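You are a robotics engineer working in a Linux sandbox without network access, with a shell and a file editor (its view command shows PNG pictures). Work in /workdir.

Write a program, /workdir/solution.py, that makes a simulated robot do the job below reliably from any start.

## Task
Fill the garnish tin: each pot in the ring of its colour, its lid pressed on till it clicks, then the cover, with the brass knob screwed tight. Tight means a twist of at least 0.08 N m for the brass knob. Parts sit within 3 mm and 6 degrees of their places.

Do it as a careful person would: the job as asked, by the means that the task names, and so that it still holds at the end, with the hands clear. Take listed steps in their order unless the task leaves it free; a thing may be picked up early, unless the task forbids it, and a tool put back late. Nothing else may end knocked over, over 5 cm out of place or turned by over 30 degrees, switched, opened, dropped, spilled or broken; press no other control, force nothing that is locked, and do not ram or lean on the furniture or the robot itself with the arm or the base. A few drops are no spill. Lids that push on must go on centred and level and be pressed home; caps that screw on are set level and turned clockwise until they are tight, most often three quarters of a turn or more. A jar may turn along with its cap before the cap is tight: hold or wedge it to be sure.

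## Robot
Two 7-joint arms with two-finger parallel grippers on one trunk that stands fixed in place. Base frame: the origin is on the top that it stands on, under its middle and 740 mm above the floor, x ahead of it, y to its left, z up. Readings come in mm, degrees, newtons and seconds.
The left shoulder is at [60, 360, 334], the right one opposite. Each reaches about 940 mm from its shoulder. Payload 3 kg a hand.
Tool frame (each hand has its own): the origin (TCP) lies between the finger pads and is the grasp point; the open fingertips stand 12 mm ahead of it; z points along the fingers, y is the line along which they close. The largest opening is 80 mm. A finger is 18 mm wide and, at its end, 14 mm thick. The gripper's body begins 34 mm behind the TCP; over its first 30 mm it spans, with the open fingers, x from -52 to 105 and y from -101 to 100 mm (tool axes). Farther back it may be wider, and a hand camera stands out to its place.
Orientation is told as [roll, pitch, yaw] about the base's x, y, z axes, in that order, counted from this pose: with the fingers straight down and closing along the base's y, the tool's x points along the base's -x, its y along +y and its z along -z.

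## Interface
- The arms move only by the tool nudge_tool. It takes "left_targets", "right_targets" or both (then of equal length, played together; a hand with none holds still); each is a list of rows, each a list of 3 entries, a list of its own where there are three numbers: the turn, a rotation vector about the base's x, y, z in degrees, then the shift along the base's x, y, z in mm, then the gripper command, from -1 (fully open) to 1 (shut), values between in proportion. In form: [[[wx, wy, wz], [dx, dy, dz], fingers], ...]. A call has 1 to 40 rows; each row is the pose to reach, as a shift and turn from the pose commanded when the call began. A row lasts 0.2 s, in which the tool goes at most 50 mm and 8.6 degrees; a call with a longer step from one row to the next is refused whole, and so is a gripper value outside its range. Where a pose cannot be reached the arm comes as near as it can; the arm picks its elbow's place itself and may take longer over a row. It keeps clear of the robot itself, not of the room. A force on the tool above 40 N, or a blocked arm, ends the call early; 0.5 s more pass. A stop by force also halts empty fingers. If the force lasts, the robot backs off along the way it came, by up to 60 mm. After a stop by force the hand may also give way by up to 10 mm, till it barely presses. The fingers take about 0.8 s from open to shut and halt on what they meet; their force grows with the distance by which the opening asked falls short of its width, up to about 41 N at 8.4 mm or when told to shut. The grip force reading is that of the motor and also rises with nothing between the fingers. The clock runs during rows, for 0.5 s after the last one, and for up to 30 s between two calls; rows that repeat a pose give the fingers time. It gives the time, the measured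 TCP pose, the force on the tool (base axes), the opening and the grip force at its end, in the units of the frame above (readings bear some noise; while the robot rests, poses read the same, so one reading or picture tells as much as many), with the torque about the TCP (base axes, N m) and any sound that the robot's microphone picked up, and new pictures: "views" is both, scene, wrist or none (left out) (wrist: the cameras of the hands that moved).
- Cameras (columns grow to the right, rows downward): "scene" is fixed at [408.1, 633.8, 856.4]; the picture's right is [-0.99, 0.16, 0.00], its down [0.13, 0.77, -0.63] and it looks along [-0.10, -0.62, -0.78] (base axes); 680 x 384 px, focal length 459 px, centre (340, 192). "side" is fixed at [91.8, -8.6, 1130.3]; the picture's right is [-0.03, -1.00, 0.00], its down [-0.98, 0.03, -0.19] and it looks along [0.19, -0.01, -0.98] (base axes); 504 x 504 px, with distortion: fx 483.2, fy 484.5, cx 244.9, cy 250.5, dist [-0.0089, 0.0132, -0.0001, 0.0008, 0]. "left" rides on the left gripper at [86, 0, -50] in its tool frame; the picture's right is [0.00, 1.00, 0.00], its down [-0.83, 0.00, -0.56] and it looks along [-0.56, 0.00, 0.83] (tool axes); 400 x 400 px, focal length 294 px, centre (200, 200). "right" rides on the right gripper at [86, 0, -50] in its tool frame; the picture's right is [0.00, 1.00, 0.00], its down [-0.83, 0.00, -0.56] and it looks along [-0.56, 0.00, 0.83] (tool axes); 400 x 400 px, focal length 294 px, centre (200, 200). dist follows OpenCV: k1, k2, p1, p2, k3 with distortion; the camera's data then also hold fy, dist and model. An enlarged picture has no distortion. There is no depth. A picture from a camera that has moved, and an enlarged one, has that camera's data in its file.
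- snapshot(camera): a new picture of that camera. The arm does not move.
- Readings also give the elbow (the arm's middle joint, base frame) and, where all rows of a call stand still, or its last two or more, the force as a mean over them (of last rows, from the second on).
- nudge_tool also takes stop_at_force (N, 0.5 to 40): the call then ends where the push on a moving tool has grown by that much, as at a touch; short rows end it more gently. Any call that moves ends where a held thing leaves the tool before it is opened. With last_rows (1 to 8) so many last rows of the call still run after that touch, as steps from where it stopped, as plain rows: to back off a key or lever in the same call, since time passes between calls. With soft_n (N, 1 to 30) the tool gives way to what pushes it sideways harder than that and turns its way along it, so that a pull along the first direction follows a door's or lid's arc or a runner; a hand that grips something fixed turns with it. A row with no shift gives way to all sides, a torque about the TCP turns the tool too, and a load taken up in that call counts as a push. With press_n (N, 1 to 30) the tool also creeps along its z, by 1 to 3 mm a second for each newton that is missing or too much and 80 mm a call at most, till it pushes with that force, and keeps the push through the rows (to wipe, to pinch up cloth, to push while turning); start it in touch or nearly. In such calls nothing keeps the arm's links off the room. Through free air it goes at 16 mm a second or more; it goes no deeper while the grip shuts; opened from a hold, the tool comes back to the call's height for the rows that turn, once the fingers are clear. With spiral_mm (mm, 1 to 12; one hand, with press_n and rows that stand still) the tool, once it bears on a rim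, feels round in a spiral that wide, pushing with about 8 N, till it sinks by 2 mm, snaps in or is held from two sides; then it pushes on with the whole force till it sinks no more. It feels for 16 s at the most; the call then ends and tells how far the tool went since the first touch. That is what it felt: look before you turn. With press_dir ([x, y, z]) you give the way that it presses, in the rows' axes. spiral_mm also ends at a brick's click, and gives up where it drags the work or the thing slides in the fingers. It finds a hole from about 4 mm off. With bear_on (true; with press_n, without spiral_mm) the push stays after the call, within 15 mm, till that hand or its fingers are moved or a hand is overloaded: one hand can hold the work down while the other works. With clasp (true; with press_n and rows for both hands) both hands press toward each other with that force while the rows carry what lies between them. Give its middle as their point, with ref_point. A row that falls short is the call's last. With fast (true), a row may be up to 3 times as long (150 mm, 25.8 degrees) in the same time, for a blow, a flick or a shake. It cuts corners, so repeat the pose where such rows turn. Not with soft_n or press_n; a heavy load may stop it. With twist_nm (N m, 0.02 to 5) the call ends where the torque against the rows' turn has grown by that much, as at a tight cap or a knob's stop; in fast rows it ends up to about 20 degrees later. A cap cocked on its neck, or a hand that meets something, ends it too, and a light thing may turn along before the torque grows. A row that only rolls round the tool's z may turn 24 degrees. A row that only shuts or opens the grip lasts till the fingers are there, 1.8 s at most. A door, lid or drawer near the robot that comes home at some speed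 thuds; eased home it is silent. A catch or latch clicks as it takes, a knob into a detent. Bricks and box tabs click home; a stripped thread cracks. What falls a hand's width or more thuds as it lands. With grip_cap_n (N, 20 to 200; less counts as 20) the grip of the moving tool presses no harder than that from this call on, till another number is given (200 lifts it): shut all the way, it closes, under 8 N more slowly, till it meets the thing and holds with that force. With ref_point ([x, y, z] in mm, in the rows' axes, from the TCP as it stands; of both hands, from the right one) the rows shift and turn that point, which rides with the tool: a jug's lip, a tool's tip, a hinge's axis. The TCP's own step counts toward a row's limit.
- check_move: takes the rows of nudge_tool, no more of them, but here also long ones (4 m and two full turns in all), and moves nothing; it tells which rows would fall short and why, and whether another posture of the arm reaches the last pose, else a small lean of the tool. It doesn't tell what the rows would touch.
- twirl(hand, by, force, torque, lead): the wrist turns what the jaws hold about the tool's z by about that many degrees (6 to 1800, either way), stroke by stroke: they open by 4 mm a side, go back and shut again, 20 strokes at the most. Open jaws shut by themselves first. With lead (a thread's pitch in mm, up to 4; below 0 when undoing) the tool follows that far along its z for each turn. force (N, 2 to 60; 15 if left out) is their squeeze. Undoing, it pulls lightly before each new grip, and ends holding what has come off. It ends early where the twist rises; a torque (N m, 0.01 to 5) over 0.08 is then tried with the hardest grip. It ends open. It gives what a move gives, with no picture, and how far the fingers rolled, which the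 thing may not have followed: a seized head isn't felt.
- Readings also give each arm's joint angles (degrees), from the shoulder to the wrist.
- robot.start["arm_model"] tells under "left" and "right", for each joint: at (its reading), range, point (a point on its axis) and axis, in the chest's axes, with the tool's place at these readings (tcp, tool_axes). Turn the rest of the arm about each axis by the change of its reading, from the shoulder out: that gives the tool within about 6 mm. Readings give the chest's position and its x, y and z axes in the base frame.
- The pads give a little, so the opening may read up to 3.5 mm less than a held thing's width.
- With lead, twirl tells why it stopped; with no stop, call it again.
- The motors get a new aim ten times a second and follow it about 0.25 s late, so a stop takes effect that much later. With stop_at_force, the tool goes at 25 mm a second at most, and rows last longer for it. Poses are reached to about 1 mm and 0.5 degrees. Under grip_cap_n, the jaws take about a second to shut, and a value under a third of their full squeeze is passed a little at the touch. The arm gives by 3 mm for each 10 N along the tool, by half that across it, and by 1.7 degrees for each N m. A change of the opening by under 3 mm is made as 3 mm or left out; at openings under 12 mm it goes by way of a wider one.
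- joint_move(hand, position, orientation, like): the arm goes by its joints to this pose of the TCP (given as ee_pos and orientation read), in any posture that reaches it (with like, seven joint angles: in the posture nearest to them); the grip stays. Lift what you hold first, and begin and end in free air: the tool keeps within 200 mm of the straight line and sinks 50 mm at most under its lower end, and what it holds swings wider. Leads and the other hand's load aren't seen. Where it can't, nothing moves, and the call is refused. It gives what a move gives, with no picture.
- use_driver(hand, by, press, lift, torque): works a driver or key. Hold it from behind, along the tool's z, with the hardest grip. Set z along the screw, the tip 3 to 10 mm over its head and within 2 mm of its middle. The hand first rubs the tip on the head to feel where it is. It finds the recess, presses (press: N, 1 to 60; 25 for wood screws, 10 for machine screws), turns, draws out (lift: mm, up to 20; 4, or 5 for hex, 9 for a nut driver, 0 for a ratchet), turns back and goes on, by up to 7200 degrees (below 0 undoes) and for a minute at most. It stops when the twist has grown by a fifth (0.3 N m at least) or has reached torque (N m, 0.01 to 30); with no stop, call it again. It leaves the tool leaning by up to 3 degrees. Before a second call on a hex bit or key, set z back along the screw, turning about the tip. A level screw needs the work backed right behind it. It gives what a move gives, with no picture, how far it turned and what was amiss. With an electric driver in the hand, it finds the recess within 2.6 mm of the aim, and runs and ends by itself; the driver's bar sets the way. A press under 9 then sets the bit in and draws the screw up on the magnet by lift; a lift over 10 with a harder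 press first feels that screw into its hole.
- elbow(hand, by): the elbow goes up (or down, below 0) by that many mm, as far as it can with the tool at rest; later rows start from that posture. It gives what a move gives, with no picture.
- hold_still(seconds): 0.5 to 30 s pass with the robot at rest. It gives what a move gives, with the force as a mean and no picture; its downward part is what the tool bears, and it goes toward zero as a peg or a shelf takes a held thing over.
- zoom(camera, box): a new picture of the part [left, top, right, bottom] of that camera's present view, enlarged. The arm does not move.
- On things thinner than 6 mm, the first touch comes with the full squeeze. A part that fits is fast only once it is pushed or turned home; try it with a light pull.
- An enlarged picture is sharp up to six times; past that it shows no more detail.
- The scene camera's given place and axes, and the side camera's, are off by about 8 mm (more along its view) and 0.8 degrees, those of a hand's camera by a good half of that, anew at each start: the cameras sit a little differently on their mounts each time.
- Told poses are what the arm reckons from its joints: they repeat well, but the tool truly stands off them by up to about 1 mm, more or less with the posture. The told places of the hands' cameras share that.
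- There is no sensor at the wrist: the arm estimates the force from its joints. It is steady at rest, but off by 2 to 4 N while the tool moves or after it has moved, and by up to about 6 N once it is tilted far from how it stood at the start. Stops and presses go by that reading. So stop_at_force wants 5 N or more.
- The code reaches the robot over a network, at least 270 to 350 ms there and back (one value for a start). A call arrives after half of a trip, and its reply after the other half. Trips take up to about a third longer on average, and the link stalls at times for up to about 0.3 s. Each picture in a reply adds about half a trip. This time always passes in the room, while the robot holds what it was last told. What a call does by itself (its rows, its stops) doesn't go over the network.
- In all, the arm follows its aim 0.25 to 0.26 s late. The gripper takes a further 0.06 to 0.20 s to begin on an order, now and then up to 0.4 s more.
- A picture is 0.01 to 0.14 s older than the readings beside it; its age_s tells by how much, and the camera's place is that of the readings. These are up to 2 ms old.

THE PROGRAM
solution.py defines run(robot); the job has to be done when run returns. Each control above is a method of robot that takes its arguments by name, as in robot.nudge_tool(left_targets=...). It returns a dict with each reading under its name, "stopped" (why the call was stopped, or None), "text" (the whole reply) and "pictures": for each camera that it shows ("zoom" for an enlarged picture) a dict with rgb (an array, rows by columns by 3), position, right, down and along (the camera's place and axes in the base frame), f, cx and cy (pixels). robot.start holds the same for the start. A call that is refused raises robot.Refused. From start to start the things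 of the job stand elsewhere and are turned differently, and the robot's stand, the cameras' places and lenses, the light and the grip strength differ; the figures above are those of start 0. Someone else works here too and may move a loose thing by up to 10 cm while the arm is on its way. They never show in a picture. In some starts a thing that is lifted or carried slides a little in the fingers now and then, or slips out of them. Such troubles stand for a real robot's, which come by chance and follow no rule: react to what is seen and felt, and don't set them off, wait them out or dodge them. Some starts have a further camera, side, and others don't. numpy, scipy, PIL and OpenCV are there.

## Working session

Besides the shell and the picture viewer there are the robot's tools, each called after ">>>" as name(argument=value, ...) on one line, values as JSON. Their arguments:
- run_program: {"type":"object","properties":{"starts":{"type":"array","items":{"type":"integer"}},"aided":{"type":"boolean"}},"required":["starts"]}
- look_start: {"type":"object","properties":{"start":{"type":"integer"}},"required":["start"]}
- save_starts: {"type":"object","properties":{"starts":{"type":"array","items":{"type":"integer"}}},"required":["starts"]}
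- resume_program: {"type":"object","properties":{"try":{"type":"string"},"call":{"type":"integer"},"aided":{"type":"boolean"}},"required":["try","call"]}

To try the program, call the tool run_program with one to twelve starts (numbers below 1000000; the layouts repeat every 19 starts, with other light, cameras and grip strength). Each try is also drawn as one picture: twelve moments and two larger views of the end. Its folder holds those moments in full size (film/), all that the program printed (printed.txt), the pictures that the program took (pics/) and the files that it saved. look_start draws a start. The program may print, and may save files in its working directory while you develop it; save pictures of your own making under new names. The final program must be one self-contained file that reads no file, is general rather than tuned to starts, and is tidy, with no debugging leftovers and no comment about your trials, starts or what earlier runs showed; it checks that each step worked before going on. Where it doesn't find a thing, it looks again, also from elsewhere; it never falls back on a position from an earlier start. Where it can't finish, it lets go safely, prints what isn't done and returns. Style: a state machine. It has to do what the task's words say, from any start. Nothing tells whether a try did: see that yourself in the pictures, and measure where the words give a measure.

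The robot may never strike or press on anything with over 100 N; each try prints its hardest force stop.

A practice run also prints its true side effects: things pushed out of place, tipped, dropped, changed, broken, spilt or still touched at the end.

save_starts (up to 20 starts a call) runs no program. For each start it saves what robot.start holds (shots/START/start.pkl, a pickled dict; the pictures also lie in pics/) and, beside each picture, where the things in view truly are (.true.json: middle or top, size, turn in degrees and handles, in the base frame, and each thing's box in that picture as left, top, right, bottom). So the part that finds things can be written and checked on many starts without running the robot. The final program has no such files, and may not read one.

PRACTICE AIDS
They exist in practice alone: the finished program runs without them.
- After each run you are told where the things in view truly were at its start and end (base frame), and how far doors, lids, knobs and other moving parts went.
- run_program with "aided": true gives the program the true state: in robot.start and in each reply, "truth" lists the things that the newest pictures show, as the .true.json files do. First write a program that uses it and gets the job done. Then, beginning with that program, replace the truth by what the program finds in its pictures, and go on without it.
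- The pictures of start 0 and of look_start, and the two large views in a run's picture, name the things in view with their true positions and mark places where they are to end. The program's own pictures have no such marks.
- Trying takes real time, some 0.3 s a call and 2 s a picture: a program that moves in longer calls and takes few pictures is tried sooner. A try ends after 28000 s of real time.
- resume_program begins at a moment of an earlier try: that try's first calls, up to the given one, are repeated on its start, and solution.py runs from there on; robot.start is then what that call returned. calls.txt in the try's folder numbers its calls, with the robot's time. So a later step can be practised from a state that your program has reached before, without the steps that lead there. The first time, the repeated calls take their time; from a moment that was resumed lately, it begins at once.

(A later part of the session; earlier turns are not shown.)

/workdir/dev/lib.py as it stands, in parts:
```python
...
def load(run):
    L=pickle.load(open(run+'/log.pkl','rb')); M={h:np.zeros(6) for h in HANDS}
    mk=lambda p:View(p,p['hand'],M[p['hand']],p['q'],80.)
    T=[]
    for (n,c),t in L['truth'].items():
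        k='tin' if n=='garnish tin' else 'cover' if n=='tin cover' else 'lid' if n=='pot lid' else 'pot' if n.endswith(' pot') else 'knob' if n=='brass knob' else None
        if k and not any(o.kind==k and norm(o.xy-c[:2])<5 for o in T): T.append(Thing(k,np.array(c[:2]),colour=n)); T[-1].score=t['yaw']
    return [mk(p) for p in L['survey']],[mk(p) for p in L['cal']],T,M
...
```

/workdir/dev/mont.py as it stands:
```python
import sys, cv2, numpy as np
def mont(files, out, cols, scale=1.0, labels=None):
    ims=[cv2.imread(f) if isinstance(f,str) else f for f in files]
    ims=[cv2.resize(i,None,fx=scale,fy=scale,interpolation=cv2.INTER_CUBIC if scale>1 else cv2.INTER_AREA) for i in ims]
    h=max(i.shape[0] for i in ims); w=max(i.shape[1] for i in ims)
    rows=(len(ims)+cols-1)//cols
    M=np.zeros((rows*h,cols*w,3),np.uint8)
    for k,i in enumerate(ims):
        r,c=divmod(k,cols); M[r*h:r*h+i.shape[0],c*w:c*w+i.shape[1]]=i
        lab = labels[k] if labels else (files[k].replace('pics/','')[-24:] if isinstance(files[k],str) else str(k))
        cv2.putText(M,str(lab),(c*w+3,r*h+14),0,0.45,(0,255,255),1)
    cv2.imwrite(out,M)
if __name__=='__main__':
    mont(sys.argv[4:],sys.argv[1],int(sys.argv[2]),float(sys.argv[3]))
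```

```bash
cd /workdir; sed -n 1,300p src/60_job.py
```

```text
# ---------------------------------------------------------------------------- the job

# Where the right hand looks over the table from; the left hand's poses mirror these.
SURVEY = np.array([
    (130, -680, 370, 90, 10), (340, -620, 370, 150, 10), (400, -520, 370, 50, 10),
    (430, -230, 370, 20, 10), (380, -330, 370, 180, 14), (260, -110, 370, 200, 10),
    (600, -70, 380, 180, 14), (600, -330, 380, 180, 14), (560, -600, 370, 155, 14)], float)
SURVEY_SCATTER = np.array([50.0, 50.0, 0.0, 25.0, 0.0])
# Looks round a place: yaw, height, and how far the hand stands back from it.
TIN_LOOKS = ((170, 150, 20), (90, 230, 60), (60, 150, 20), (-20, 150, 20))
SEARCH_LOOKS = ((180, 200, 15), (90, 200, 15), (0, 200, 15), (-90, 200, 15))
SEARCH_REACH = 140.0
KNOB_PUSH, LONGEST_STROKE, MOST_STROKES = 12, 270.0, 36
# The twist that the arm reads is noisy and may end a stroke on a loose knob. The knob counts
# as tight once this twist has ended so many strokes in a row within so many degrees.
TIGHT_TWIST, TIGHT_STROKES, TIGHT_TURN = 0.3, 4, 27.0
CAREFUL_STEP, FIRM_GRIP = 16.0, 200
MOST_STEPS, MOST_TROUBLES, MOST_SURVEYS, MOST_SEARCHES = 400, 25, 5, 25
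# What the fitting code raises when the pictures show nothing that it can work with.
SENSELESS_PICTURE = (ArithmeticError, LookupError, TypeError, ValueError, cv2.error)


class Job:
    """The state machine: each state is a method that does one step and gives the next state."""

    def __init__(self, robot):
        self.room = Room()
        self.arms = Arms(robot, self.room)
        self.planner = Planner(self.room)
        self.hand = "right"
        self.views, self.stock = [], []
        self.tin = None
        self.ring_colours = []
        self.shown = ["ring"] * 7
        self.covered = self.knob_on = self.tight = False
        self.plan = self.ring = self.seat = self.held = self.lost = self.strokes = None
        self.surveys = self.searches = self.troubles = 0

    def run(self):
        state, steps = self.survey, 0
        while state and steps < MOST_STEPS and self.troubles < MOST_TROUBLES:
            steps += 1
            try:
                state = state()
            except (Trouble, *SENSELESS_PICTURE) as trouble:
                print(f"Trouble: {trouble}.")
                self.troubles += 1
                state = self.recover
        self.finish()

    # What is known

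    def wanted(self):
        """How many parts of each kind are still to go in, in the order of the job."""
        return {"pot": self.shown.count("ring"), "lid": 7 - self.shown.count("lid"),
                "cover": int(not self.covered), "knob": int(not self.knob_on)}

    def ring_for(self, thing):
        if thing.kind == "pot":
            return self.ring_colours.index(thing.colour)
        return self.shown.index("pot") if thing.kind == "lid" else 0

    def set_tin(self, tin):
        self.tin = tin
        others = [thing for thing in self.room.things if thing.kind not in TINS]
        self.room.things = [Thing("closed tin" if self.covered else "tin", tin[:2]), *others]
        self.room.contents = [(tin[:2], 100.0, 63.0 if self.covered else 10.0)] + [
            (foot[:2], radius, foot[2] + top) for kind, foot in self.fitted() if kind != "ring"
            for radius, _, top in BODIES[kind]]

    def fitted(self):
        """The kind and the foot of all that is in or on the tin."""
        stack = ["ring", "pot", "lid"]
        inside = [(kind, np.r_[xy, SEAT[kind]]) for xy, top in zip(ring_centres(self.tin), self.shown)
                  for kind in stack[:stack.index(top) + 1]]
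        return inside + [("cover", np.r_[self.tin[:2], SEAT["cover"]])] * self.covered

    def note_fitted(self, kind):
        if kind in ("pot", "lid"):
            self.shown[self.ring] = kind
        self.covered |= kind == "cover"
        self.knob_on |= kind == "knob"
        self.surveys = 0
        self.set_tin(self.tin)

    def lose(self, thing):
        """Note that it is no longer known how that part lies."""
        self.room.things = [other for other in self.room.things if other is not thing]
        self.lost = thing

    def map_room(self, things):
        heights, bare = carve(self.views, things)
        self.room.set_heights(heights)
        self.room.set_bare(bare)

    def spot_tin(self, views, patch):
        """Find the tin wherever it is on the patch; its turn is taken to have changed little."""
        xy, score = spot_tin(views, patch, "cover" if self.covered else self.shown[0])
        if score < 0.25:
            raise Trouble("the tin is not to be seen")
        turn = 0.0 if self.tin is None else self.tin[2]
        if not self.covered:
            seen = tin_turn(views, xy, [TOP_CIRCLE[top] for top in set(self.shown[1:])])
            turn += (seen - turn + 30) % 60 - 30
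        if self.tin is None or norm(xy - self.tin[:2]) > 10:
            self.set_tin(np.r_[xy, turn])

    def track_tin(self, view):
        """Bring the tin's place up to date from a close look; tells whether it was there."""
        if self.covered:
            xy, score = locate(view, "cover", self.tin[:2], SEAT["cover"], 12.0)
            tin = np.r_[xy, self.tin[2]]
        else:
            tin, score = locate_tin(view, self.tin, self.shown, 12.0)
        if score > LEAST_MATCH:
            self.set_tin(tin)
        return score > LEAST_MATCH

    def take_over(self, hand):
        """Make that hand the working one, with the other arm out of the way."""
        self.arms.park(OTHER[hand])
        self.hand = hand

    def look_round(self, hand, xy, looks):
        """Views of a place from several sides, as many as that hand can take."""
        self.take_over(hand)
        self.arms.set_fingers(hand, FULL_OPEN)
        views = []
        for yaw, z, back in looks:
            ways = SIDE[hand] * (yaw + np.array([0, 30, -30]))
            poses = (make_pose(xy - back * heading(way), z + up, way) for up in (0, 60) for way in ways)
            if any(self.arms.reach(hand, pose) for pose in poses):
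                views.append(self.arms.look(hand))
        return views

    def search_views(self, xy, looks):
        """Views round a place, by the handier arm first, in which all that is known is left out."""
        views = []
        effort = {hand: abs(norm(xy - SHOULDER[hand][:2]) - 480) - 100 * (hand == self.hand) for hand in HANDS}
        for hand in sorted(HANDS, key=effort.get):
            if len(views) <= len(looks) // 2:
                views += self.look_round(hand, xy, np.multiply(looks, [SIDE[hand], 1, 1]))
        known = self.fitted() + [(thing.kind, thing.placing[0]) for thing in self.room.things]
        for view in views:
            hide_furniture(view, self.room)
            for kind, foot in known:
                hide_outline(view, "tin" if kind in TINS else kind, foot)
        return views

    def seek(self, xy):
        """Look round a place for the lost part, and more closely at what may be it; tells whether it is found."""
        thing, views = self.lost, self.search_views(xy, SEARCH_LOOKS)
        for _ in range(3 if len(views) > 1 else 0):
            foot, axis, fit = Seeker(views, thing, self.room).find(xy, SEARCH_REACH)
            if fit < 0.7 * LEAST_FIT[thing.kind]:
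                break
            middle = foot + axis * thing.shape.height / 2
            close = self.search_views(middle[:2], [(bearing(axis) + turn, middle[2] + 115, 45) for turn in (0, 180)])
            foot, axis, fit = Seeker(views + close, thing, self.room).find(middle[:2], 15.0)
            if fit > LEAST_FIT[thing.kind]:
                self.note_found(foot, axis)
                return True
            for view in views:
                view.hide([middle], [20.0])
        return False

    def note_found(self, foot, axis):
        """Sort out whether the lost part is in its place, stands on the table or has fallen."""
        thing, self.lost = self.lost, None
        off = foot - np.r_[ring_centres(self.tin)[self.ring], SEAT[thing.kind]]
        level = lean_of(axis) < 7
        if (level and norm(off[:2]) < 3.5 and -4 < off[2] < (10 if thing.kind == "knob" else 3.5)
                and (thing.kind != "lid" or self.arms.clicked)):
            self.note_fitted(thing.kind)
            return
        thing.xy = foot[:2] + axis[:2] * thing.shape.height / 2
        stands = level and foot[2] < 5 and norm(thing.xy - self.tin[:2]) > 100
        thing.lie = None if stands else (foot, axis)
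        self.room.things.append(thing)
        self.map_room(self.room.things + self.stock)

    # States: finding things

    def survey(self):
        """Look over the whole table with both hands, from other places each time."""
        self.surveys += 1
        if self.surveys > MOST_SURVEYS:
            return None
        arms, self.views = self.arms, []
        scatter = SURVEY_SCATTER * bool(self.surveys > 1 or self.ring_colours)
        for hand in HANDS:
            arms.rise(hand, 390.0 if self.tin is None else 170.0)
        for hand in (self.hand, OTHER[self.hand]):
            self.take_over(hand)
            arms.set_fingers(hand, FULL_OPEN)
            poses = SURVEY + scatter * arms.random.uniform(-1, 1, SURVEY.shape)
            poses = poses * [1, SIDE[hand], 1, SIDE[hand], 1]
            self.views += [arms.look(hand) for pose in poses if arms.reach(hand, pose)]
        mark_table(self.views)
        self.spot_tin(self.views, Patch(TABLE_MIDDLE, TABLE_HALF, 4.0))
        return self.take_stock if self.ring_colours else self.calibrate

    def calibrate(self):
        """Look at the empty tin from all sides, to learn the cameras' mounts and the rings' colours."""
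        arms, close = self.arms, []
        self.map_room(self.room.things)
        for hand in (self.hand, OTHER[self.hand]):
            views = self.look_round(hand, self.tin[:2], TIN_LOOKS)
            arms.mount[hand][:] = 0.0
            tin, share = calibrate(views, self.tin[:2]) if len(views) > 2 else (None, 0.0)
            if share < 0.5:
                arms.mount[hand][:] = 0.0
                raise Trouble(f"the {hand} camera could not be calibrated on the tin")
            self.set_tin(tin)
            close += views
        self.ring_colours = name_colours([ring_tint(close, xy) for xy in ring_centres(self.tin)], list(COLOURS))
        self.views += close
        mark_table(self.views)
        return self.take_stock

    def take_stock(self):
        """Find the loose parts in the survey, and map what else stands about."""
        tin = self.room.things[0]
        parts = find_parts(self.views, tin, self.wanted())
        pots = [part for part in parts if part.kind == "pot"]
        if pots:
            missing = [colour for colour, top in zip(self.ring_colours, self.shown) if top == "ring"]
            for pot, colour in zip(pots, name_colours([pot_tint(self.views, pot.xy) for pot in pots], missing)):
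                pot.colour = colour
        self.room.things = [tin, *parts]
        self.map_room(self.room.things)
        self.stock = [replace(thing) for thing in self.room.things]
        if self.lost and sum(part.kind == self.lost.kind for part in parts) < self.wanted()[self.lost.kind]:
            return self.search_widely
        self.lost = None
        return self.choose

    def search(self):
        """Look for the lost part round its last place, however it may lie."""
        self.searches += 1
        if self.searches > MOST_SEARCHES:
            return None
        self.arms.rise(self.hand, 150.0)
        return self.choose if self.seek(self.lost.xy) else self.survey

    def search_widely(self):
        """Look farther afield for a lost part that the survey has missed as well."""
        places = self.lost.xy + np.vstack([np.zeros(2), 200.0 * heading(np.arange(0, 360, 60))])
        if not any(self.seek(xy) for xy in places if xy[0] > 0):
            print(f"The {self.lost.kind} is not to be found; looking again.")
            return self.survey
        return self.choose

    # States: moving one part

    def choose(self):
        """Plan the next part: the middle pot, the other pots, the lids, the cover, the knob."""
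        kind = next((kind for kind, count in self.wanted().items() if count), None)
        if kind is None:
            return self.return_to_knob
        things = [thing for thing in self.room.things if thing.kind == kind]
        things.sort(key=lambda thing: norm(thing.xy - [400.0, -300.0 * SIDE[self.hand]]))
        wishes = [(thing, goals_for(kind, self.tin, self.ring_for(thing))) for thing in things]
        middle = [wish for wish in wishes if kind == "pot" and self.ring_for(wish[0]) == 0]
        fallen = next((wish for wish in wishes if wish[0].lie), None)
        self.plan = (self.planner.rescue(*fallen, self.hand) if fallen else
                     self.planner.choose(middle, self.hand) or self.planner.choose(wishes, self.hand))
        if self.plan is None and fallen:
            self.lose(fallen[0])
            raise Trouble(f"there is no room to grip the fallen {kind}")
        if self.plan is None:
            print(f"No {kind} is {'within reach' if things else 'to be seen'}; looking again.")
            return self.survey
        self.ring = self.ring_for(self.plan.thing)
        return self.approach

    def sight(self, reach):
        """Look closely at the standing part that is to be gripped; gives how far it is from where it was."""
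        thing = self.plan.thing
        if thing.lie:
            return 0.0
        view = self.arms.look(self.hand)
        xy, score = locate(view, thing.kind, thing.xy, 0.0, reach)
        if score < LEAST_MATCH or (thing.kind == "pot" and grain([view], np.r_[xy, 0.0], UP) < -0.3):
            self.lose(thing)
            raise Trouble(f"the {thing.kind} does not stand where it was")
        change, thing.xy = xy - thing.xy, xy
        self.plan.descent[1:] = [shifted(pose, *change) for pose in self.plan.descent[1:]]
        self.plan.route[0] = self.plan.descent[1]
        return norm(change)

    def approach(self):
        """Hover over the part and see exactly where it is."""
        arms, plan = self.arms, self.plan
        self.take_over(plan.grip.hand)
        arms.set_fingers(self.hand, plan.grip.opening)
        if arms.swing(self.hand, plan.posture):
            if self.sight(14.0) > 6:
                return self.choose
```

```bash
cd /workdir; sed -n 300,600p src/60_job.py; cat dev/t14.py; cat dev/tail.py
```

```text
                return self.choose
            if arms.can_follow(self.hand, plan.descent[1:] + plan.route):
                return self.grasp
        self.planner.rule_out(plan)
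        return self.choose

    def grasp(self):
        """Go down to the part, see that it is still there, and grip it."""
        arms, plan, thing = self.arms, self.plan, self.plan.thing
        arms.move(self.hand, plan.descent[1], step=CAREFUL_STEP)
        if self.sight(8.0) > 3:
            arms.move(self.hand, plan.descent[0])
            return self.approach
        arms.move(self.hand, plan.descent[1])
        arms.clicked = False
        short = arms.feel_toward(self.hand, plan.descent[2])
        if short < (10.0 if thing.lie else 2.5):
            arms.ease(self.hand)
            if plan.grip.widths[0] < arms.set_fingers(self.hand, 0.0, grip_cap_n=FIRM_GRIP) < plan.grip.widths[1]:
                self.held = thing
                self.room.things.remove(thing)
                return self.carry
        self.planner.rule_out(plan)
        self.lose(thing)
        arms.set_fingers(self.hand, plan.grip.opening)
        arms.move(self.hand, *plan.descent[1::-1])
        raise Trouble(f"the fingers did not get hold of the {thing.kind}")

    def carry(self):
        """Take the part along its route; a route that proves blocked is not taken again."""
        plan = self.plan
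        try:
            self.arms.move(self.hand, *plan.route[:-1], step=CAREFUL_STEP)
        except Blocked:
            self.planner.rule_out(plan)
            self.planner.bad_spots.append(plan.route[-1][:2])
            raise
        self.seat = plan.route[-1].copy()
        return self.put_aside if plan.aside else self.aim

    def height_over(self, pose):
        """How far the held part is above where that pose would put it, allowing for a slide."""
        here = self.arms.pose(self.hand)
        if here[2] - pose[2] < 2.5:
            return here[2] - pose[2]
        foot = here[:3] - [0.0, 0.0, self.plan.descent[2][2]]
        return here[2] - pose[2] - load_slide(self.arms.look(self.hand), self.held.kind, foot)

    def let_go(self, opening):
        self.arms.ease(self.hand)
        self.arms.set_fingers(self.hand, opening)
        self.held = None

    def leave(self):
        """Let go of the part on the table; if it had fallen, it is not known how it comes to lie."""
        thing = self.held
        thing.xy = self.arms.pose(self.hand)[:2]
        self.let_go(self.plan.grip.opening)
        self.room.things.append(thing)
        if thing.lie:
            self.lose(thing)

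    def put_aside(self):
        """Put the part down on a free spot, to grip it afresh."""
        height = self.arms.touch_down(self.hand, self.seat)
        if height > 15 if self.held.lie else self.height_over(self.seat) > 3.5:
            self.planner.bad_spots.append(self.seat[:2])
            raise Trouble(f"something lies where the {self.held.kind} was to be put down")
        self.leave()
        self.arms.rise(self.hand, HOVER_Z)
        return self.search if self.lost else self.choose

    def aim(self):
        """From over the tin, see exactly where the part has to go."""
        kind, view, pose = self.held.kind, self.arms.look(self.hand), self.arms.pose(self.hand, self.seat[3])
        if kind != "cover":
            hide_load(view, kind, pose)
        if not self.track_tin(view):
            raise Trouble("the tin is not where it was")
        xy = ring_centres(self.tin)[self.ring]
        if kind in ("pot", "lid"):
            top = self.shown[self.ring]
            seen, score = locate(view, top, xy, SEAT[top], 2.0)
            xy = xy + np.clip(seen - xy, -1.0, 1.0) * (score > LEAST_MATCH)
        self.seat = min(goals_for(kind, self.tin, self.ring), key=lambda goal: abs(wrap(goal[3] - pose[3])))
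        self.seat[:2], self.seat[3] = xy, pose[3] + wrap(self.seat[3] - pose[3])
        self.arms.move(self.hand, make_pose(xy, pose[2], self.seat[3]))
        return {"pot": self.set_in, "lid": self.press_on, "cover": self.set_in, "knob": self.start_thread}[kind]

    def set_in(self):
        """Lower a pot into its ring, or the cover onto the tin."""
        self.arms.touch_down(self.hand, self.seat)
        height = self.height_over(self.seat)
        if 2.5 < height < 14:
            self.arms.press(self.hand, 8, spiral_mm=4)
            height = self.height_over(self.seat)
        if height > 2.5:
            raise Trouble(f"the {self.held.kind} does not go down into place")
        return self.check

    def press_on(self):
        """Press a lid onto its pot until it clicks."""
        arms = self.arms
        arms.clicked = False
        height = arms.touch_down(self.hand, self.seat)
        if height < 12:
            first = {"spiral_mm": 3} if height > 2.4 and not arms.clicked else {}
            for force, options in ((22, first), (30, {}), (30, {"spiral_mm": 4})):
                arms.press(self.hand, force, **options)
                if arms.clicked:
                    return self.check
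        raise Trouble("the lid does not click")

    def check(self):
        """Let go, and see that the part sits in its place."""
        thing, kind = self.held, self.held.kind
        self.let_go(thing.shape.release)
        self.arms.rise(self.hand, LOOK_Z[kind])
        view = self.arms.look(self.hand)
        if kind != "cover":
            self.track_tin(view)
        place = ring_centres(self.tin)[self.ring]
        xy, score = locate(view, kind, place, SEAT[kind], 8.0)
        if score < LEAST_MATCH or norm(xy - place) > 3:
            thing.xy = place
            self.lose(thing)
            raise Trouble(f"the {kind} does not sit in its place")
        if kind == "cover":
            self.tin = np.r_[xy, self.tin[2]]
        self.note_fitted(kind)
        return self.choose

    # States: the knob

    def stroke_range(self):
        """The yaws at which a clockwise stroke about the knob can begin and has to end."""
        arms, ends = self.arms, []
        for way in (1, -1):
            q, pose = arms.joints(self.hand), arms.pose(self.hand)
            for _ in range(22):
                trace = follow(self.hand, q, [shifted(pose, turn=15 * way)])
                if (trace is None or joint_slack(trace[0]) < min(16, joint_slack(q) - 1)
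                        or (arms.gaps(self.hand, trace)[0, ::2] < 5).any()):
                    break
                q, pose = trace[0], shifted(pose, turn=15 * way)
            ends.append(pose[3])
        spare = max(ends[0] - ends[1] - LONGEST_STROKE, 0) / 2
        return ends[0] - spare, ends[1] + spare

    def wind_up(self, xyz):
        """Turn the hand back to where a stroke begins."""
        goal = np.r_[xyz, self.strokes[0], 0.0]
        self.arms.nudge(self.hand, (self.arms.pose(self.hand) + goal) / 2, goal, turn=20.0)
        self.arms.move(self.hand, goal)

    def stroke(self):
        """Turn the knob clockwise, pushing so that cover and tin stay; tells whether it held fast."""
        arms = self.arms
        arms.lift(self.hand, rest=4, press_n=KNOB_PUSH)
        pose = arms.pose(self.hand)
        goal = np.r_[pose[:3], self.strokes[1], 0.0]
        reply = arms.nudge(self.hand, (pose + goal) / 2, goal, rest=1, press_n=KNOB_PUSH, twist_nm=TIGHT_TWIST)
        self.seat[2] = arms.pose(self.hand)[2]
        arms.ease(self.hand)
        return "torque grew" in (reply["stopped"] or "") and pose[3] - arms.pose(self.hand)[3] < TIGHT_TURN

    def start_thread(self):
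        """Set the knob on the stud and give it a first turn."""
        arms, home = self.arms, self.seat[2]
        self.strokes = self.stroke_range()
        self.wind_up(np.r_[self.seat[:2], LOOK_Z["knob"]])
        if arms.touch_down(self.hand, make_pose(self.seat[:2], home + 7.0, self.strokes[0])) > 2:
            arms.press(self.hand, 8, spiral_mm=4)
        if arms.pose(self.hand)[2] - home > 9:
            raise Trouble("the knob does not go onto the stud")
        self.seat[:2] = arms.pose(self.hand)[:2]
        self.stroke()
        self.note_fitted("knob")
        self.let_go(self.held.shape.release)
        return self.tighten

    def tighten(self):
        """Turn the knob stroke by stroke until it will go no further."""
        arms, shape = self.arms, SHAPES["knob"]
        stops = 0
        for _ in range(MOST_STROKES):
            self.wind_up(self.seat[:3])
            if abs(arms.set_fingers(self.hand, 0.0, grip_cap_n=FIRM_GRIP) - shape.grip_width) > 3:
                self.knob_on = False
                self.lose(Thing("knob", self.tin[:2]))
                raise Trouble("the knob is not between the fingers")
            stops = stops + 1 if self.stroke() else 0
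            arms.set_fingers(self.hand, shape.release)
            if stops == TIGHT_STROKES:
                return self.check_knob
        raise Trouble("the knob does not get tight")

    def check_knob(self):
        """See that the knob sits down on the cover."""
        self.arms.rise(self.hand, LOOK_Z["knob"])
        view = self.arms.look(self.hand)
        self.track_tin(view)
        xy, score = locate(view, "knob", self.tin[:2], SEAT["knob"], 8.0)
        if score < LEAST_MATCH or norm(xy - self.tin[:2]) > 3:
            raise Trouble("the knob is not down on the cover")
        self.tight = True
        return None

    def return_to_knob(self):
        """Put the fingers round the knob that is on the stud."""
        arms = self.arms
        for hand, yaw in itertools.product((self.hand, OTHER[self.hand]), (0, 60, -60)):
            self.take_over(hand)
            arms.set_fingers(hand, SHAPES["knob"].opening)
            if arms.reach(hand, make_pose(self.tin[:2], LOOK_Z["knob"], yaw)) and self.track_tin(arms.look(hand)):
                self.seat[:2], self.seat[3] = self.tin[:2], arms.pose(hand)[3]
                arms.move(hand, make_pose(self.seat[:2], LOOK_Z["knob"], self.seat[3]))
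                if arms.feel_toward(hand, self.seat) < 2.5:
                    self.strokes = self.stroke_range()
                    return self.tighten
        raise Trouble("the knob cannot be reached")

    # States: trouble and the end

    def holds(self):
        """Whether the fingers, given time to shut, still have their load between them."""
        return self.arms.set_fingers(self.hand, 0.0) > self.plan.grip.widths[0] - 2

    def take_back(self):
        """Carry the held part back along its route and stand it where it came from."""
        arms, plan = self.arms, self.plan
        way = plan.route[:-1]
        here = arms.pose(self.hand)
        nearest = int(np.argmin([norm(pose[:2] - here[:2]) for pose in way]))
        arms.rise(self.hand, way[nearest][2])
        arms.move(self.hand, *way[nearest::-1], step=CAREFUL_STEP)
        arms.touch_down(self.hand, plan.descent[2])
        self.leave()
        arms.move(self.hand, *plan.descent[1::-1])

    def recover(self):
        """Free the hand, and look afresh."""
        arms = self.arms
        if self.held and self.holds():
            self.take_back()
        elif self.held:
            self.held.xy = arms.pose(self.hand)[:2]
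            self.lose(self.held)
            self.held = None
        elif self.plan and not arms.asked[self.hand]:
            self.let_go(self.plan.thing.shape.release)
        return self.search if self.lost else self.survey

    def finish(self):
        """Get the hand free and clear, and tell what is not done."""
        try:
            if self.held:
                below = self.arms.pose(self.hand)
                below[2] = self.held.shape.grip_z
                self.arms.touch_down(self.hand, below)
                self.leave()
            self.arms.rise(self.hand, 250.0)
        except Trouble as trouble:
            print(f"Trouble: {trouble}.")
        left = [f"{count} {kind}" for kind, count in self.wanted().items() if count]
        left += [] if self.tight else ["tightening the knob"]
        print(f"Not done: {', '.join(left)}." if left else "The tin is filled, covered and screwed tight.")


def run(robot):
    Job(robot).run()
exec(open('/workdir/dev/lib.py').read())
W=pickle.load(open('/workdir/dev/worlds2.pkl','rb'))
class Fake(Arms):
    def __init__(s,room): s.room=room; s.asked={h:60. for h in HANDS}; s.random=np.random.default_rng(0)
    def joints(s,h): return PARKED
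def sim(name,tin,F,rings,H,b):
    room=Room(); room.set_heights(H); room.set_bare(b); tt=Thing('tin',tin[:2]); room.things=[tt]+[Thing(*f) for f in F]; P=Planner(room); hand='right'; out=name+':'; t0=time.time(); nl=0
    A=Fake(room); at=PARKED
    for kind in ('pot','lid','cover','knob'):
        while True:
            L=[t for t in room.things if t.kind==kind]
            if not L: break
            ring=lambda t: rings.index(t.colour) if kind=='pot' else nl if kind=='lid' else 0
            L.sort(key=lambda t:norm(t.xy-[400,-300*SIDE[hand]]))
            M=[t for t in L if kind=='pot' and ring(t)==0]
            p=P.choose([(t,goals_for(kind,tin,0)) for t in M],hand) or P.choose([(t,goals_for(kind,tin,ring(t))) for t in L],hand)
            if p is None: out+=f' FAIL {kind} '+' '.join(f'{t.xy.round()}r{ring(t)}' for t in L); [room.things.remove(t) for t in L]; break
            if p.grip.hand!=hand:
                if abs(at-PARKED).max()>1 and next(A.ways(hand,at,PARKED),None) is None: out+=' NOPARK'
                at=PARKED
            hand=p.grip.hand; A.asked[hand]=p.thing.shape.opening
            w=next(A.ways(hand,at,p.posture),None)
            if w is None: out+=f' NOWAY{p.thing.xy.round()}'; P.rule_out(p); continue
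            at=follow(hand,p.posture,subdivide(p.descent+p.route+[np.r_[p.route[-1][:2],max(110,p.route[-2][2]),p.route[-1][3:]]],25,10))
            if at is None: out+=' NOFOLLOW'; at=PARKED
            else: at=at[-1]
            if os.environ.get("V"): print(kind,p.thing.xy,p.thing.colour,p.grip.hand,p.descent[-1],p.route[-1],P.slack,round(time.time()-t0,1),flush=True)
            hi='^'*int(p.route[1][2]>100)+'v'*(len(w)-1)
            if not p.aside:
                out+=' '+hand[0]+('*' if P.slack.any() else '')+hi; room.things.remove(p.thing); nl+=kind=='lid'
            else: out+=f" [{kind} {p.thing.xy.round()} {hand[0]} t{p.descent[-1][4]:.0f}{'*' if P.slack.any() else ''}{hi}]"; p.thing.xy=p.route[-1][:2]; p.thing.tries=getattr(p.thing,'tries',0)+1
            if getattr(p.thing,'tries',0)>2: out+=' LOOP'; room.things.remove(p.thing)
        if kind=='cover': tt.kind='closed tin'
    print(out,f'{time.time()-t0:.0f}s',flush=True)
if __name__=='__main__':
    for i,(name,w) in enumerate(W.items()):
        if len(sys.argv)<2 or name[5:] in sys.argv[1:] or sys.argv[1]==f'half{i%2}': sim(name,*w)


# ---- development logging
import pickle as _pk, time as _tm, traceback as _tb
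_LOG=open('log.txt','w'); _VIEWS=[]; _S={'state':'','truth':{}}
np.set_printoptions(suppress=True,linewidth=250,precision=2)
def _log(*a): print(*a,file=_LOG,flush=True)
_call0=Arms.call
def _call(self,control,**k):
    h=k.get('hand') or k.get('camera') or ('left' if 'left_targets' in k else 'right'); _S['n']=_S.get('n',0)+1
    if _S['n']>2000 or _tm.time()-_S['t0']>3600: _log('WATCHDOG'); raise SystemExit
    try: r=_call0(self,control,**k)
    except Trouble as t: _log('   ',_S['n'],control,h,'REFUSED',t); raise
    for t in r.get('truth',[]):
        L=_S['truth'].setdefault(t['name'],[]); c=np.array(t['centre'])
        if not any(norm(c-o)<2 for o in L):
            if _S.get('told') and not (_S['job'].held and _S['job'].held.kind==t['name'].split()[-1] and norm(c-self.read(_S['job'].hand,'ee_pos'))<30): _log('      truth new',t['name'],c,t.get('yaw'))
            L.append(c)
    j=_S.get('job'); note=''
    if j and j.held and 'left_ee_pos' in self.reading:
        P=self.read(j.hand,'ee_pos'); A=self.axes(j.hand)
        T=[t for t in r.get('truth',[]) if j.held.kind==t['name'].split()[-1]]
        if T:
            t=min(T,key=lambda t:norm(np.array(t['centre'])-P)); d=(np.array(t['centre'])-P)@A
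            note=f"in hand {d.round(1)} tilt {t.get('tilt')}"
    if control=='check_move': _log('   ',_S['n'],'check',r['text'][:200].replace('\n',' ')); return r
    if control=='snapshot':
        p=dict(r['pictures'][h]); p['rgb']=cv2.imencode('.png',p['rgb'])[1]; j=_S['job']
        _VIEWS.append(dict(p=p,hand=h,mount=self.mount[h],q={a:self.joints(a) for a in HANDS},opening=float(self.read(h,'opening')),pose=self.pose(h),state=_S['state'],kind=j.plan.thing.kind if j.plan else '',ring=j.ring,shown=list(j.shown),tin=j.tin,xy=j.plan.thing.xy if j.plan else None,truth=[(t['name'],t['centre']) for t in r.get('truth',[])]))
        _log('   ',_S['n'],'view',len(_VIEWS)-1,note); return r
    o={a:b for a,b in k.items() if a not in('left_targets','right_targets','hand','position','orientation','like')}
    x=[l.replace('the force on the tool changed by as much as was asked','TOUCH').replace('the torque grew by the amount asked','TWIST').split('; the commanded')[0][:200] for l in r['text'].split('\n') if not l.startswith(('left_','right_','chest','clock','left joints','right joints'))]
    _log('   ',_S['n'],control[:5],h[0],o or '',f"t{r['clock']:.0f}",self.pose(h).round(1),'F',self.read(h,'ft_force').round(0),'Mz',r[h+'_moment'][2],'op',r[h+'_opening'],'q',self.joints(h).round().astype(int),note,x or '')
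    return r
Arms.call=_call
def _wrap(name):
    f=globals()[name]
    def g(*a,**k):
        r=f(*a,**k); _log('     ',name,*[x for x in a[1:] if isinstance(x,(str,float,np.ndarray))],'->',*[np.round(x,2) for x in (r if isinstance(r,tuple) else [r])]); return r
    globals()[name]=g
for _n in ('locate','locate_tin','load_slide','spot_tin','calibrate'): _wrap(_n)
def _state(name):
    f=getattr(Job,name)
    def g(self):
        _S['state']=name; _S['job']=self; _log(name.upper(),f'[{_tm.time()-_S["t0"]:.0f}s]')
        try: r=f(self)
        except Trouble as t: _log('TROUBLE',t); raise
        except Exception: _log('TROUBLE EXC',_tb.format_exc()); raise
        if name=='take_stock': _S['told']=True; _log(self.ring_colours,*[f'{t.colour}{t.kind}{t.xy.round()}' for t in self.room.things]); _pk.dump((self.tin,[(t.kind,t.xy,t.colour) for t in self.room.things[1:]],self.ring_colours,carve(self.views,self.room.things)[0],self.room.bare),open(f'world{_S["n"]}.pkl','wb'))
        if name=='choose' and self.plan: p=self.plan; _log('  plan',p.thing.colour,p.thing.kind,p.grip.hand,'grip',p.descent[-1].round(),'hover',p.descent[0][:2].round(),'to',p.route[-1].round(),'aside'*int(p.aside),'ring',self.ring)
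        return r
    setattr(Job,name,g)
for _n in 'survey calibrate take_stock choose approach grasp carry put_aside aim set_in press_on check start_thread tighten check_knob return_to_knob recover finish search search_widely'.split()+globals().get('_MORE',[]):
    if hasattr(Job,_n): _state(_n)
_find0=Seeker.find
def _find(self,xy,reach):
    t=_tm.time(); f,a,s=_find0(self,xy,reach); _log('      seeker',self.kind,len(self.views),'views at',xy.round(),reach,'-> foot',f.round(1),'axis',a,f'lean {lean_of(a):.0f} fit {s:.2f} {_tm.time()-t:.0f}s'); return f,a,s
Seeker.find=_find
_grain0=grain
def grain(views,foot,axis):
    g=_grain0(views,foot,axis); _log('      grain',round(float(g),2)); return g
_run0=run
def run(robot):
    _S['t0']=_tm.time()
    try: _run0(robot)
    except Exception: _log(_tb.format_exc()); raise
    finally: _pk.dump(_VIEWS,open('views.pkl','wb')); _log('END',round(_tm.time()-_S['t0']))
```

```bash
cd /workdir; cat dev/t44.py; cat dev/ed.py; cat dev/lib.py | head -40; python3 - <<'P'
import pickle
W=pickle.load(open('dev/worlds2.pkl','rb')); print(list(W))
for f in ('/tmp/w3_0.pkl','/tmp/w3_1.pkl'):
    W=pickle.load(open(f,'rb')); print(list(W))
P
```

```text
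exec(open('/workdir/dev/t14.py').read().split("def sim")[0])
F=pickle.load(open('/workdir/dev/fallen.pkl','rb'))
def mk(x):
    class R: start={}
    J=Job(R); J.room.things=[Thing(*t) for t in x['things']]; J.shown=list(x['shown']); J.covered=x['covered']; J.ring_colours=x['rings']; J.set_tin(x['tin']); J.room.set_heights(x['H']); J.room.set_bare(x['bare'])
    th=Thing(x['kind'],x['foot'][:2]+x['axis'][:2]*SHAPES[x['kind']].height/2,x['colour'],(x['foot'],x['axis'])); J.room.things.append(th); return J,th
if __name__=='__main__':
  for i,(n,x) in enumerate(F.items()):
    if not(n in sys.argv[1:] or sys.argv[1]==f'half{i%2}'): continue
    J,th=mk(x); r=norm(th.xy-x['tin'][:2]); lean=lean_of(x['axis'])
    head=f"{n:5}{th.kind:6} r{r:4.0f} z{x['foot'][2]:3.0f} lean{lean:4.0f}"
    if lean<7 and x['foot'][2]<5 and r>100: continue
    t0=time.time(); p=J.planner.rescue(th,goals_for(th.kind,J.tin,J.ring_for(th) if th.kind=='pot' else 0),'right')
    if p is None: print(head,'NO PLAN',f'{time.time()-t0:.0f}s',flush=True); continue
    a=axes_of(p.route[-1])@in_hand(th,p.grip)[1]
    print(head,p.grip.hand,'grip',p.grip.pose.round(),'open',round(p.grip.opening),'end',p.route[-1].round(),'lean',round(lean_of(a)),'slack',J.planner.slack[0],f'{time.time()-t0:.0f}s',flush=True)
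def sub(p,*pairs):
    p='/workdir/src/'+p; s=open(p).read()
    for a,b in pairs:
        assert s.count(a)==1,(p,s.count(a),a)
        s=s.replace(a,b)
    open(p,'w').write(s)
def between(p,a,b,new):
    p='/workdir/src/'+p; s=open(p).read(); i=s.index(a); j=s.index(b,i) if b else len(s)
    open(p,'w').write(s[:i]+new+s[j:])
import glob,pickle,time,sys,json,os,re
sys.path.insert(0,'/workdir/dev')
from mont import mont
for _f in sorted(glob.glob('/workdir/src/*.py')): exec(compile(open(_f).read(),_f,'exec'))
np.set_printoptions(suppress=True,linewidth=200,precision=2)
RUNS=sorted(glob.glob('/workdir/runs/01[012]_start*'))
def load(run):
    L=pickle.load(open(run+'/log.pkl','rb')); M={h:np.zeros(6) for h in HANDS}
    mk=lambda p:View(p,p['hand'],M[p['hand']],p['q'],80.)
    T=[]
    for (n,c),t in L['truth'].items():
        k='tin' if n=='garnish tin' else 'cover' if n=='tin cover' else 'lid' if n=='pot lid' else 'pot' if n.endswith(' pot') else 'knob' if n=='brass knob' else None
        if k and not any(o.kind==k and norm(o.xy-c[:2])<5 for o in T): T.append(Thing(k,np.array(c[:2]),colour=n)); T[-1].score=t['yaw']
    return [mk(p) for p in L['survey']],[mk(p) for p in L['cal']],T,M
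def show(v,g=.7): return (255*(v.rgb[...,::-1]/255)**g).astype(np.uint8).copy()
def views(run):
    out=[]
    for d in pickle.load(open(f'/workdir/runs/{run}/views.pkl','rb')):
        p=dict(d['p']); p['rgb']=cv2.imdecode(p['rgb'],-1); d['mk']=(lambda p=p,d=d:View(p,d['hand'],d['mount'],d['q'],d['opening'])); out.append(d)
    return out
def crop(v,kind,foot,half=None,size=300,P=None):
    if P is None: P,_=outline(v,kind,foot)
    px=v.project(P); c=(px.min(0)+px.max(0))/2 if half is None else v.project(foot+[0,0,15.])
    half=half or abs(px-c).max()*1.2
    k=size/(2*half); A=np.array([[k,0,size/2-k*c[0]],[0,k,size/2-k*c[1]]])
    im=cv2.warpAffine(show(v,.6),A,(size,size),flags=cv2.INTER_CUBIC)
    for p in px@A[:,:2].T+A[:,2]: cv2.circle(im,tuple(np.round(p*16).clip(-9e3,9e3).astype(int).tolist()),12,(0,0,255),-1,cv2.LINE_AA,4)
    return im
def scatter(P,C,title,size=400):
    P=np.array(P,float); lo,hi=P.min(0)-5,P.max(0)+5; im=np.full((size,size,3),255,np.uint8); f=lambda p:(int((p[0]-lo[0])/(hi[0]-lo[0])*size),int(size-(p[1]-lo[1])/(hi[1]-lo[1])*size))
    for a in (0,1):
        st=[s for s in (1,2,5,10,20,50,100,200) if (hi[a]-lo[a])/s<12][0]
        for v in np.arange(np.ceil(lo[a]/st)*st,hi[a],st):
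            p,q=lo.copy(),hi.copy(); p[a]=q[a]=v; cv2.line(im,f(p),f(q),(225,225,225)); cv2.putText(im,f'{v:.0f}',(f(p)[0]+1,f(p)[1]-2),0,.35,(0,0,0))
    for p,c in zip(P,C): cv2.circle(im,f(p),2,c,-1)
    cv2.putText(im,title,(40,14),0,.5,(120,0,0)); cv2.rectangle(im,(0,0),(size-1,size-1),0); return im
['start0', 'start1', 'start2', 'start3', 'start4', 'start5', 'start6', 'start7', 'start8', 'start9', 'start10', 'start11', 'start12', 'start13', 'start14', 'start15', 'start16', 'start17', 'start18']
['023_start58', '023_start60', '025_start61', '025_start63', '025_start66', '025_start68', '025_start70', '025_start72', '026_start11', '026_start2', '026_start5', '026_start7', '026_start9']
['023_start59', '023_start76', '025_start62', '025_start65', '025_start67', '025_start69', '025_start71', '026_start1', '026_start12', '026_start3', '026_start6', '026_start8']
```

```bash
cd /workdir; export OMP_NUM_THREADS=1; python3 - <<'P'
import pickle
W=pickle.load(open('dev/worlds2.pkl','rb'))
for f in ('/tmp/w3_0.pkl','/tmp/w3_1.pkl'):
    for k,v in pickle.load(open(f,'rb')).items(): W['start'+k.replace('_start','_')]=v
pickle.dump(W,open('dev/worlds3.pkl','wb')); print(list(W))
P
sed -i 's/worlds2.pkl/worlds3.pkl/' dev/t14.py
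V=1 timeout 280 python3 dev/t14.py 023_59 > /tmp/a.txt & V=1 timeout 280 python3 dev/t14.py 026_2 > /tmp/b.txt; wait; cat /tmp/a.txt /tmp/b.txt; cat runs/023_start59/printed.txt; grep -c . runs/023_start59/calls.txt; grep "plan " runs/023_start59/log.txt
```

```text
['start0', 'start1', 'start2', 'start3', 'start4', 'start5', 'start6', 'start7', 'start8', 'start9', 'start10', 'start11', 'start12', 'start13', 'start14', 'start15', 'start16', 'start17', 'start18', 'start023_58', 'start023_60', 'start025_61', 'start025_63', 'start025_66', 'start025_68', 'start025_70', 'start025_72', 'start026_11', 'start026_2', 'start026_5', 'start026_7', 'start026_9', 'start023_59', 'start023_76', 'start025_62', 'start025_65', 'start025_67', 'start025_69', 'start025_71', 'start026_1', 'start026_12', 'start026_3', 'start026_6', 'start026_8']
pot [ 108.08 -474.9 ] red right [ 108.08 -474.9    32.33  300.     54.  ] [ 530.   -640.     32.33  450.     54.  ] [12.  3. 12.] 16.2
pot [ 530. -640.] red right [ 530. -640.   30.  120.    0.] [ 390.58 -226.12   34.     38.28    0.  ] [0. 0. 0.] 16.6
pot [ 489.16 -518.38] yellow right [ 489.16 -518.38   30.    105.      0.  ] [ 381.07 -160.81   34.     98.28    0.  ] [0. 0. 0.] 23.5
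pot [ 609.68 -508.43] green right [ 609.68 -508.43   30.     45.      0.  ] [ 400.09 -291.44   34.    -81.72    0.  ] [0. 0. 0.] 31.3
pot [ 390.56 -658.34] white right [ 390.56 -658.34   30.     45.      0.  ] [ 451.9  -250.54   34.    -21.72    0.  ] [0. 0. 0.] 38.6
pot [ 343.64 -532.01] purple right [ 343.64 -532.01   31.61  135.    -12.  ] [ 390.   -570.     31.61  135.    -12.  ] [0. 0. 0.] 87.5
pot [ 390. -570.] purple right [ 390. -570.   30.  270.    0.] [ 442.39 -185.23   34.    398.28    0.  ] [0. 0. 0.] 94.3
pot [ 108.67 -472.48] red right [ 108.67 -472.48   32.33  300.     54.  ] [ 530.   -640.     32.33  405.     54.  ] [26.  4. 18.] 16.8
pot [ 530. -640.] red right [ 530. -640.   30.  120.    0.] [ 390.49 -225.76   34.     37.85    0.  ] [0. 0. 0.] 17.2
pot [ 488.7  -518.77] yellow right [ 488.7  -518.77   30.    105.      0.  ] [ 381.48 -160.38   34.     97.85    0.  ] [0. 0. 0.] 24.1
pot [ 608.47 -508.66] green right [ 608.47 -508.66   30.     45.      0.  ] [ 399.51 -291.14   34.    -82.15    0.  ] [0. 0. 0.] 31.5
pot [ 390.19 -657.69] white right [ 390.19 -657.69   30.    300.      0.  ] [ 451.62 -250.64   34.    337.85    0.  ] [0. 0. 0.] 38.6
pot [ 343.51 -532.04] purple right [ 343.51 -532.04   31.61  135.    -12.  ] [ 390.   -570.     31.61  135.    -12.  ] [0. 0. 0.] 87.7
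pot [ 390. -570.] purple right [ 390. -570.   30.  270.    0.] [ 442.61 -185.26   34.    397.85    0.  ] [0. 0. 0.] 94.3
pot [ 304.28 -440.36] blue left [ 304.28 -440.36   32.62  270.    -24.  ] [ 250.   -150.     32.62  360.    -24.  ] [0. 0. 0.] 249.6
pot [ 250. -150.] blue left [ 250. -150.   30.  300.    0.] [ 329.36 -200.88   34.    157.85    0.  ] [0. 0. 0.] 249.8
Trouble: the lid does not stand where it was.
The tin is filled, covered and screwed tight.
586
  plan red pot right grip [ 108. -475.   32.  300.   54.] hover [ 131. -530.] to [ 530. -640.   32.  405.   54.] aside ring 0
  plan red pot right grip [ 531. -640.   30.   15.    0.] hover [ 531. -640.] to [ 391. -226.   34.  -22.    0.]  ring 0
  plan yellow pot right grip [ 489. -518.   30.  105.    0.] hover [ 489. -518.] to [ 381. -161.   34.   98.    0.]  ring 2
  plan green pot right grip [ 610. -508.   30.   45.    0.] hover [ 599. -547.] to [ 400. -292.   34.  -82.    0.]  ring 5
  plan white pot right grip [ 391. -658.   30.  300.    0.] hover [ 391. -658.] to [ 452. -250.   34.  338.    0.]  ring 6
  plan purple pot right grip [ 344. -532.   32.  135.  -12.] hover [ 344. -532.] to [ 390. -570.   32.  135.  -12.] aside ring 1
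  plan purple pot right grip [ 390. -571.   30.  120.    0.] hover [ 390. -571.] to [ 442. -185.   34.   38.    0.]  ring 1
  plan blue pot left grip [ 303. -440.   33.  270.  -24.] hover [ 342. -429.] to [ 250. -150.   33.  360.  -24.] aside ring 3
  plan blue pot left grip [ 250. -150.   30.  300.    0.] hover [ 250. -150.] to [ 329. -201.   34.  158.    0.]  ring 3
  plan pink pot left grip [ 394. -444.   33.  120.   34.] hover [ 394. -444.] to [310. -90.  33.  90.  34.] aside ring 4
  plan pink pot left grip [310. -90.  30. 270.   0.] hover [310. -90.] to [ 340. -268.   34.  218.    0.]  ring 4
  plan  lid right grip [140.  44.  23. 180.   0.] hover [140.  44.] to [ 393. -227.   57.  129.    0.]  ring 0
  plan  lid right grip [ 487. -418.   23.  345.    0.] hover [ 487. -418.] to [ 442. -185.   57.  368.    0.]  ring 1
  plan  lid left grip [ 150. -184.   23.  255.    0.] hover [ 150. -184.] to [ 379. -161.   57.  280.    0.]  ring 2
  plan  lid left grip [204. -74.  23.   0.   0.] hover [204. -74.] to [ 331. -203.   57.    9.    0.]  ring 3
  plan  lid left grip [  37. -158.   24.  285.   12.] hover [  -3. -156.] to [ 190. -120.   24.  315.   12.] aside ring 4
  plan  lid left grip [ 190. -120.   23.    0.    0.] hover [ 190. -120.] to [ 341. -268.   57.    9.    0.]  ring 4
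  plan  lid left grip [198. -44.  23.   0.   0.] hover [198. -44.] to [ 341. -268.   57.    9.    0.]  ring 4
  plan  lid right grip [ 256. -558.   24.  300.   12.] hover [ 277. -579.] to [ 380. -520.   24.  315.   12.] aside ring 5
  plan  lid right grip [ 380. -520.   23.    0.    0.] hover [ 380. -520.] to [ 403. -293.   57.  -51.    0.]  ring 5
  plan  lid right grip [ 219. -431.   26.  345.   34.] hover [ 274. -455.] to [ 430. -550.   26.  360.   34.] aside ring 6
  plan  lid right grip [ 430. -550.   23.  330.    0.] hover [ 430. -550.] to [ 453. -251.   57.  369.    0.]  ring 6
  plan  cover right grip [395.  46.  27.   0.   0.] hover [395.  46.] to [ 391. -226.   77.  -21.    0.]  ring 0
  plan  knob right grip [ 230. -660.   20.  330.    0.] hover [ 230. -660.] to [ 391. -226.   96.  399.    0.]  ring 0
```

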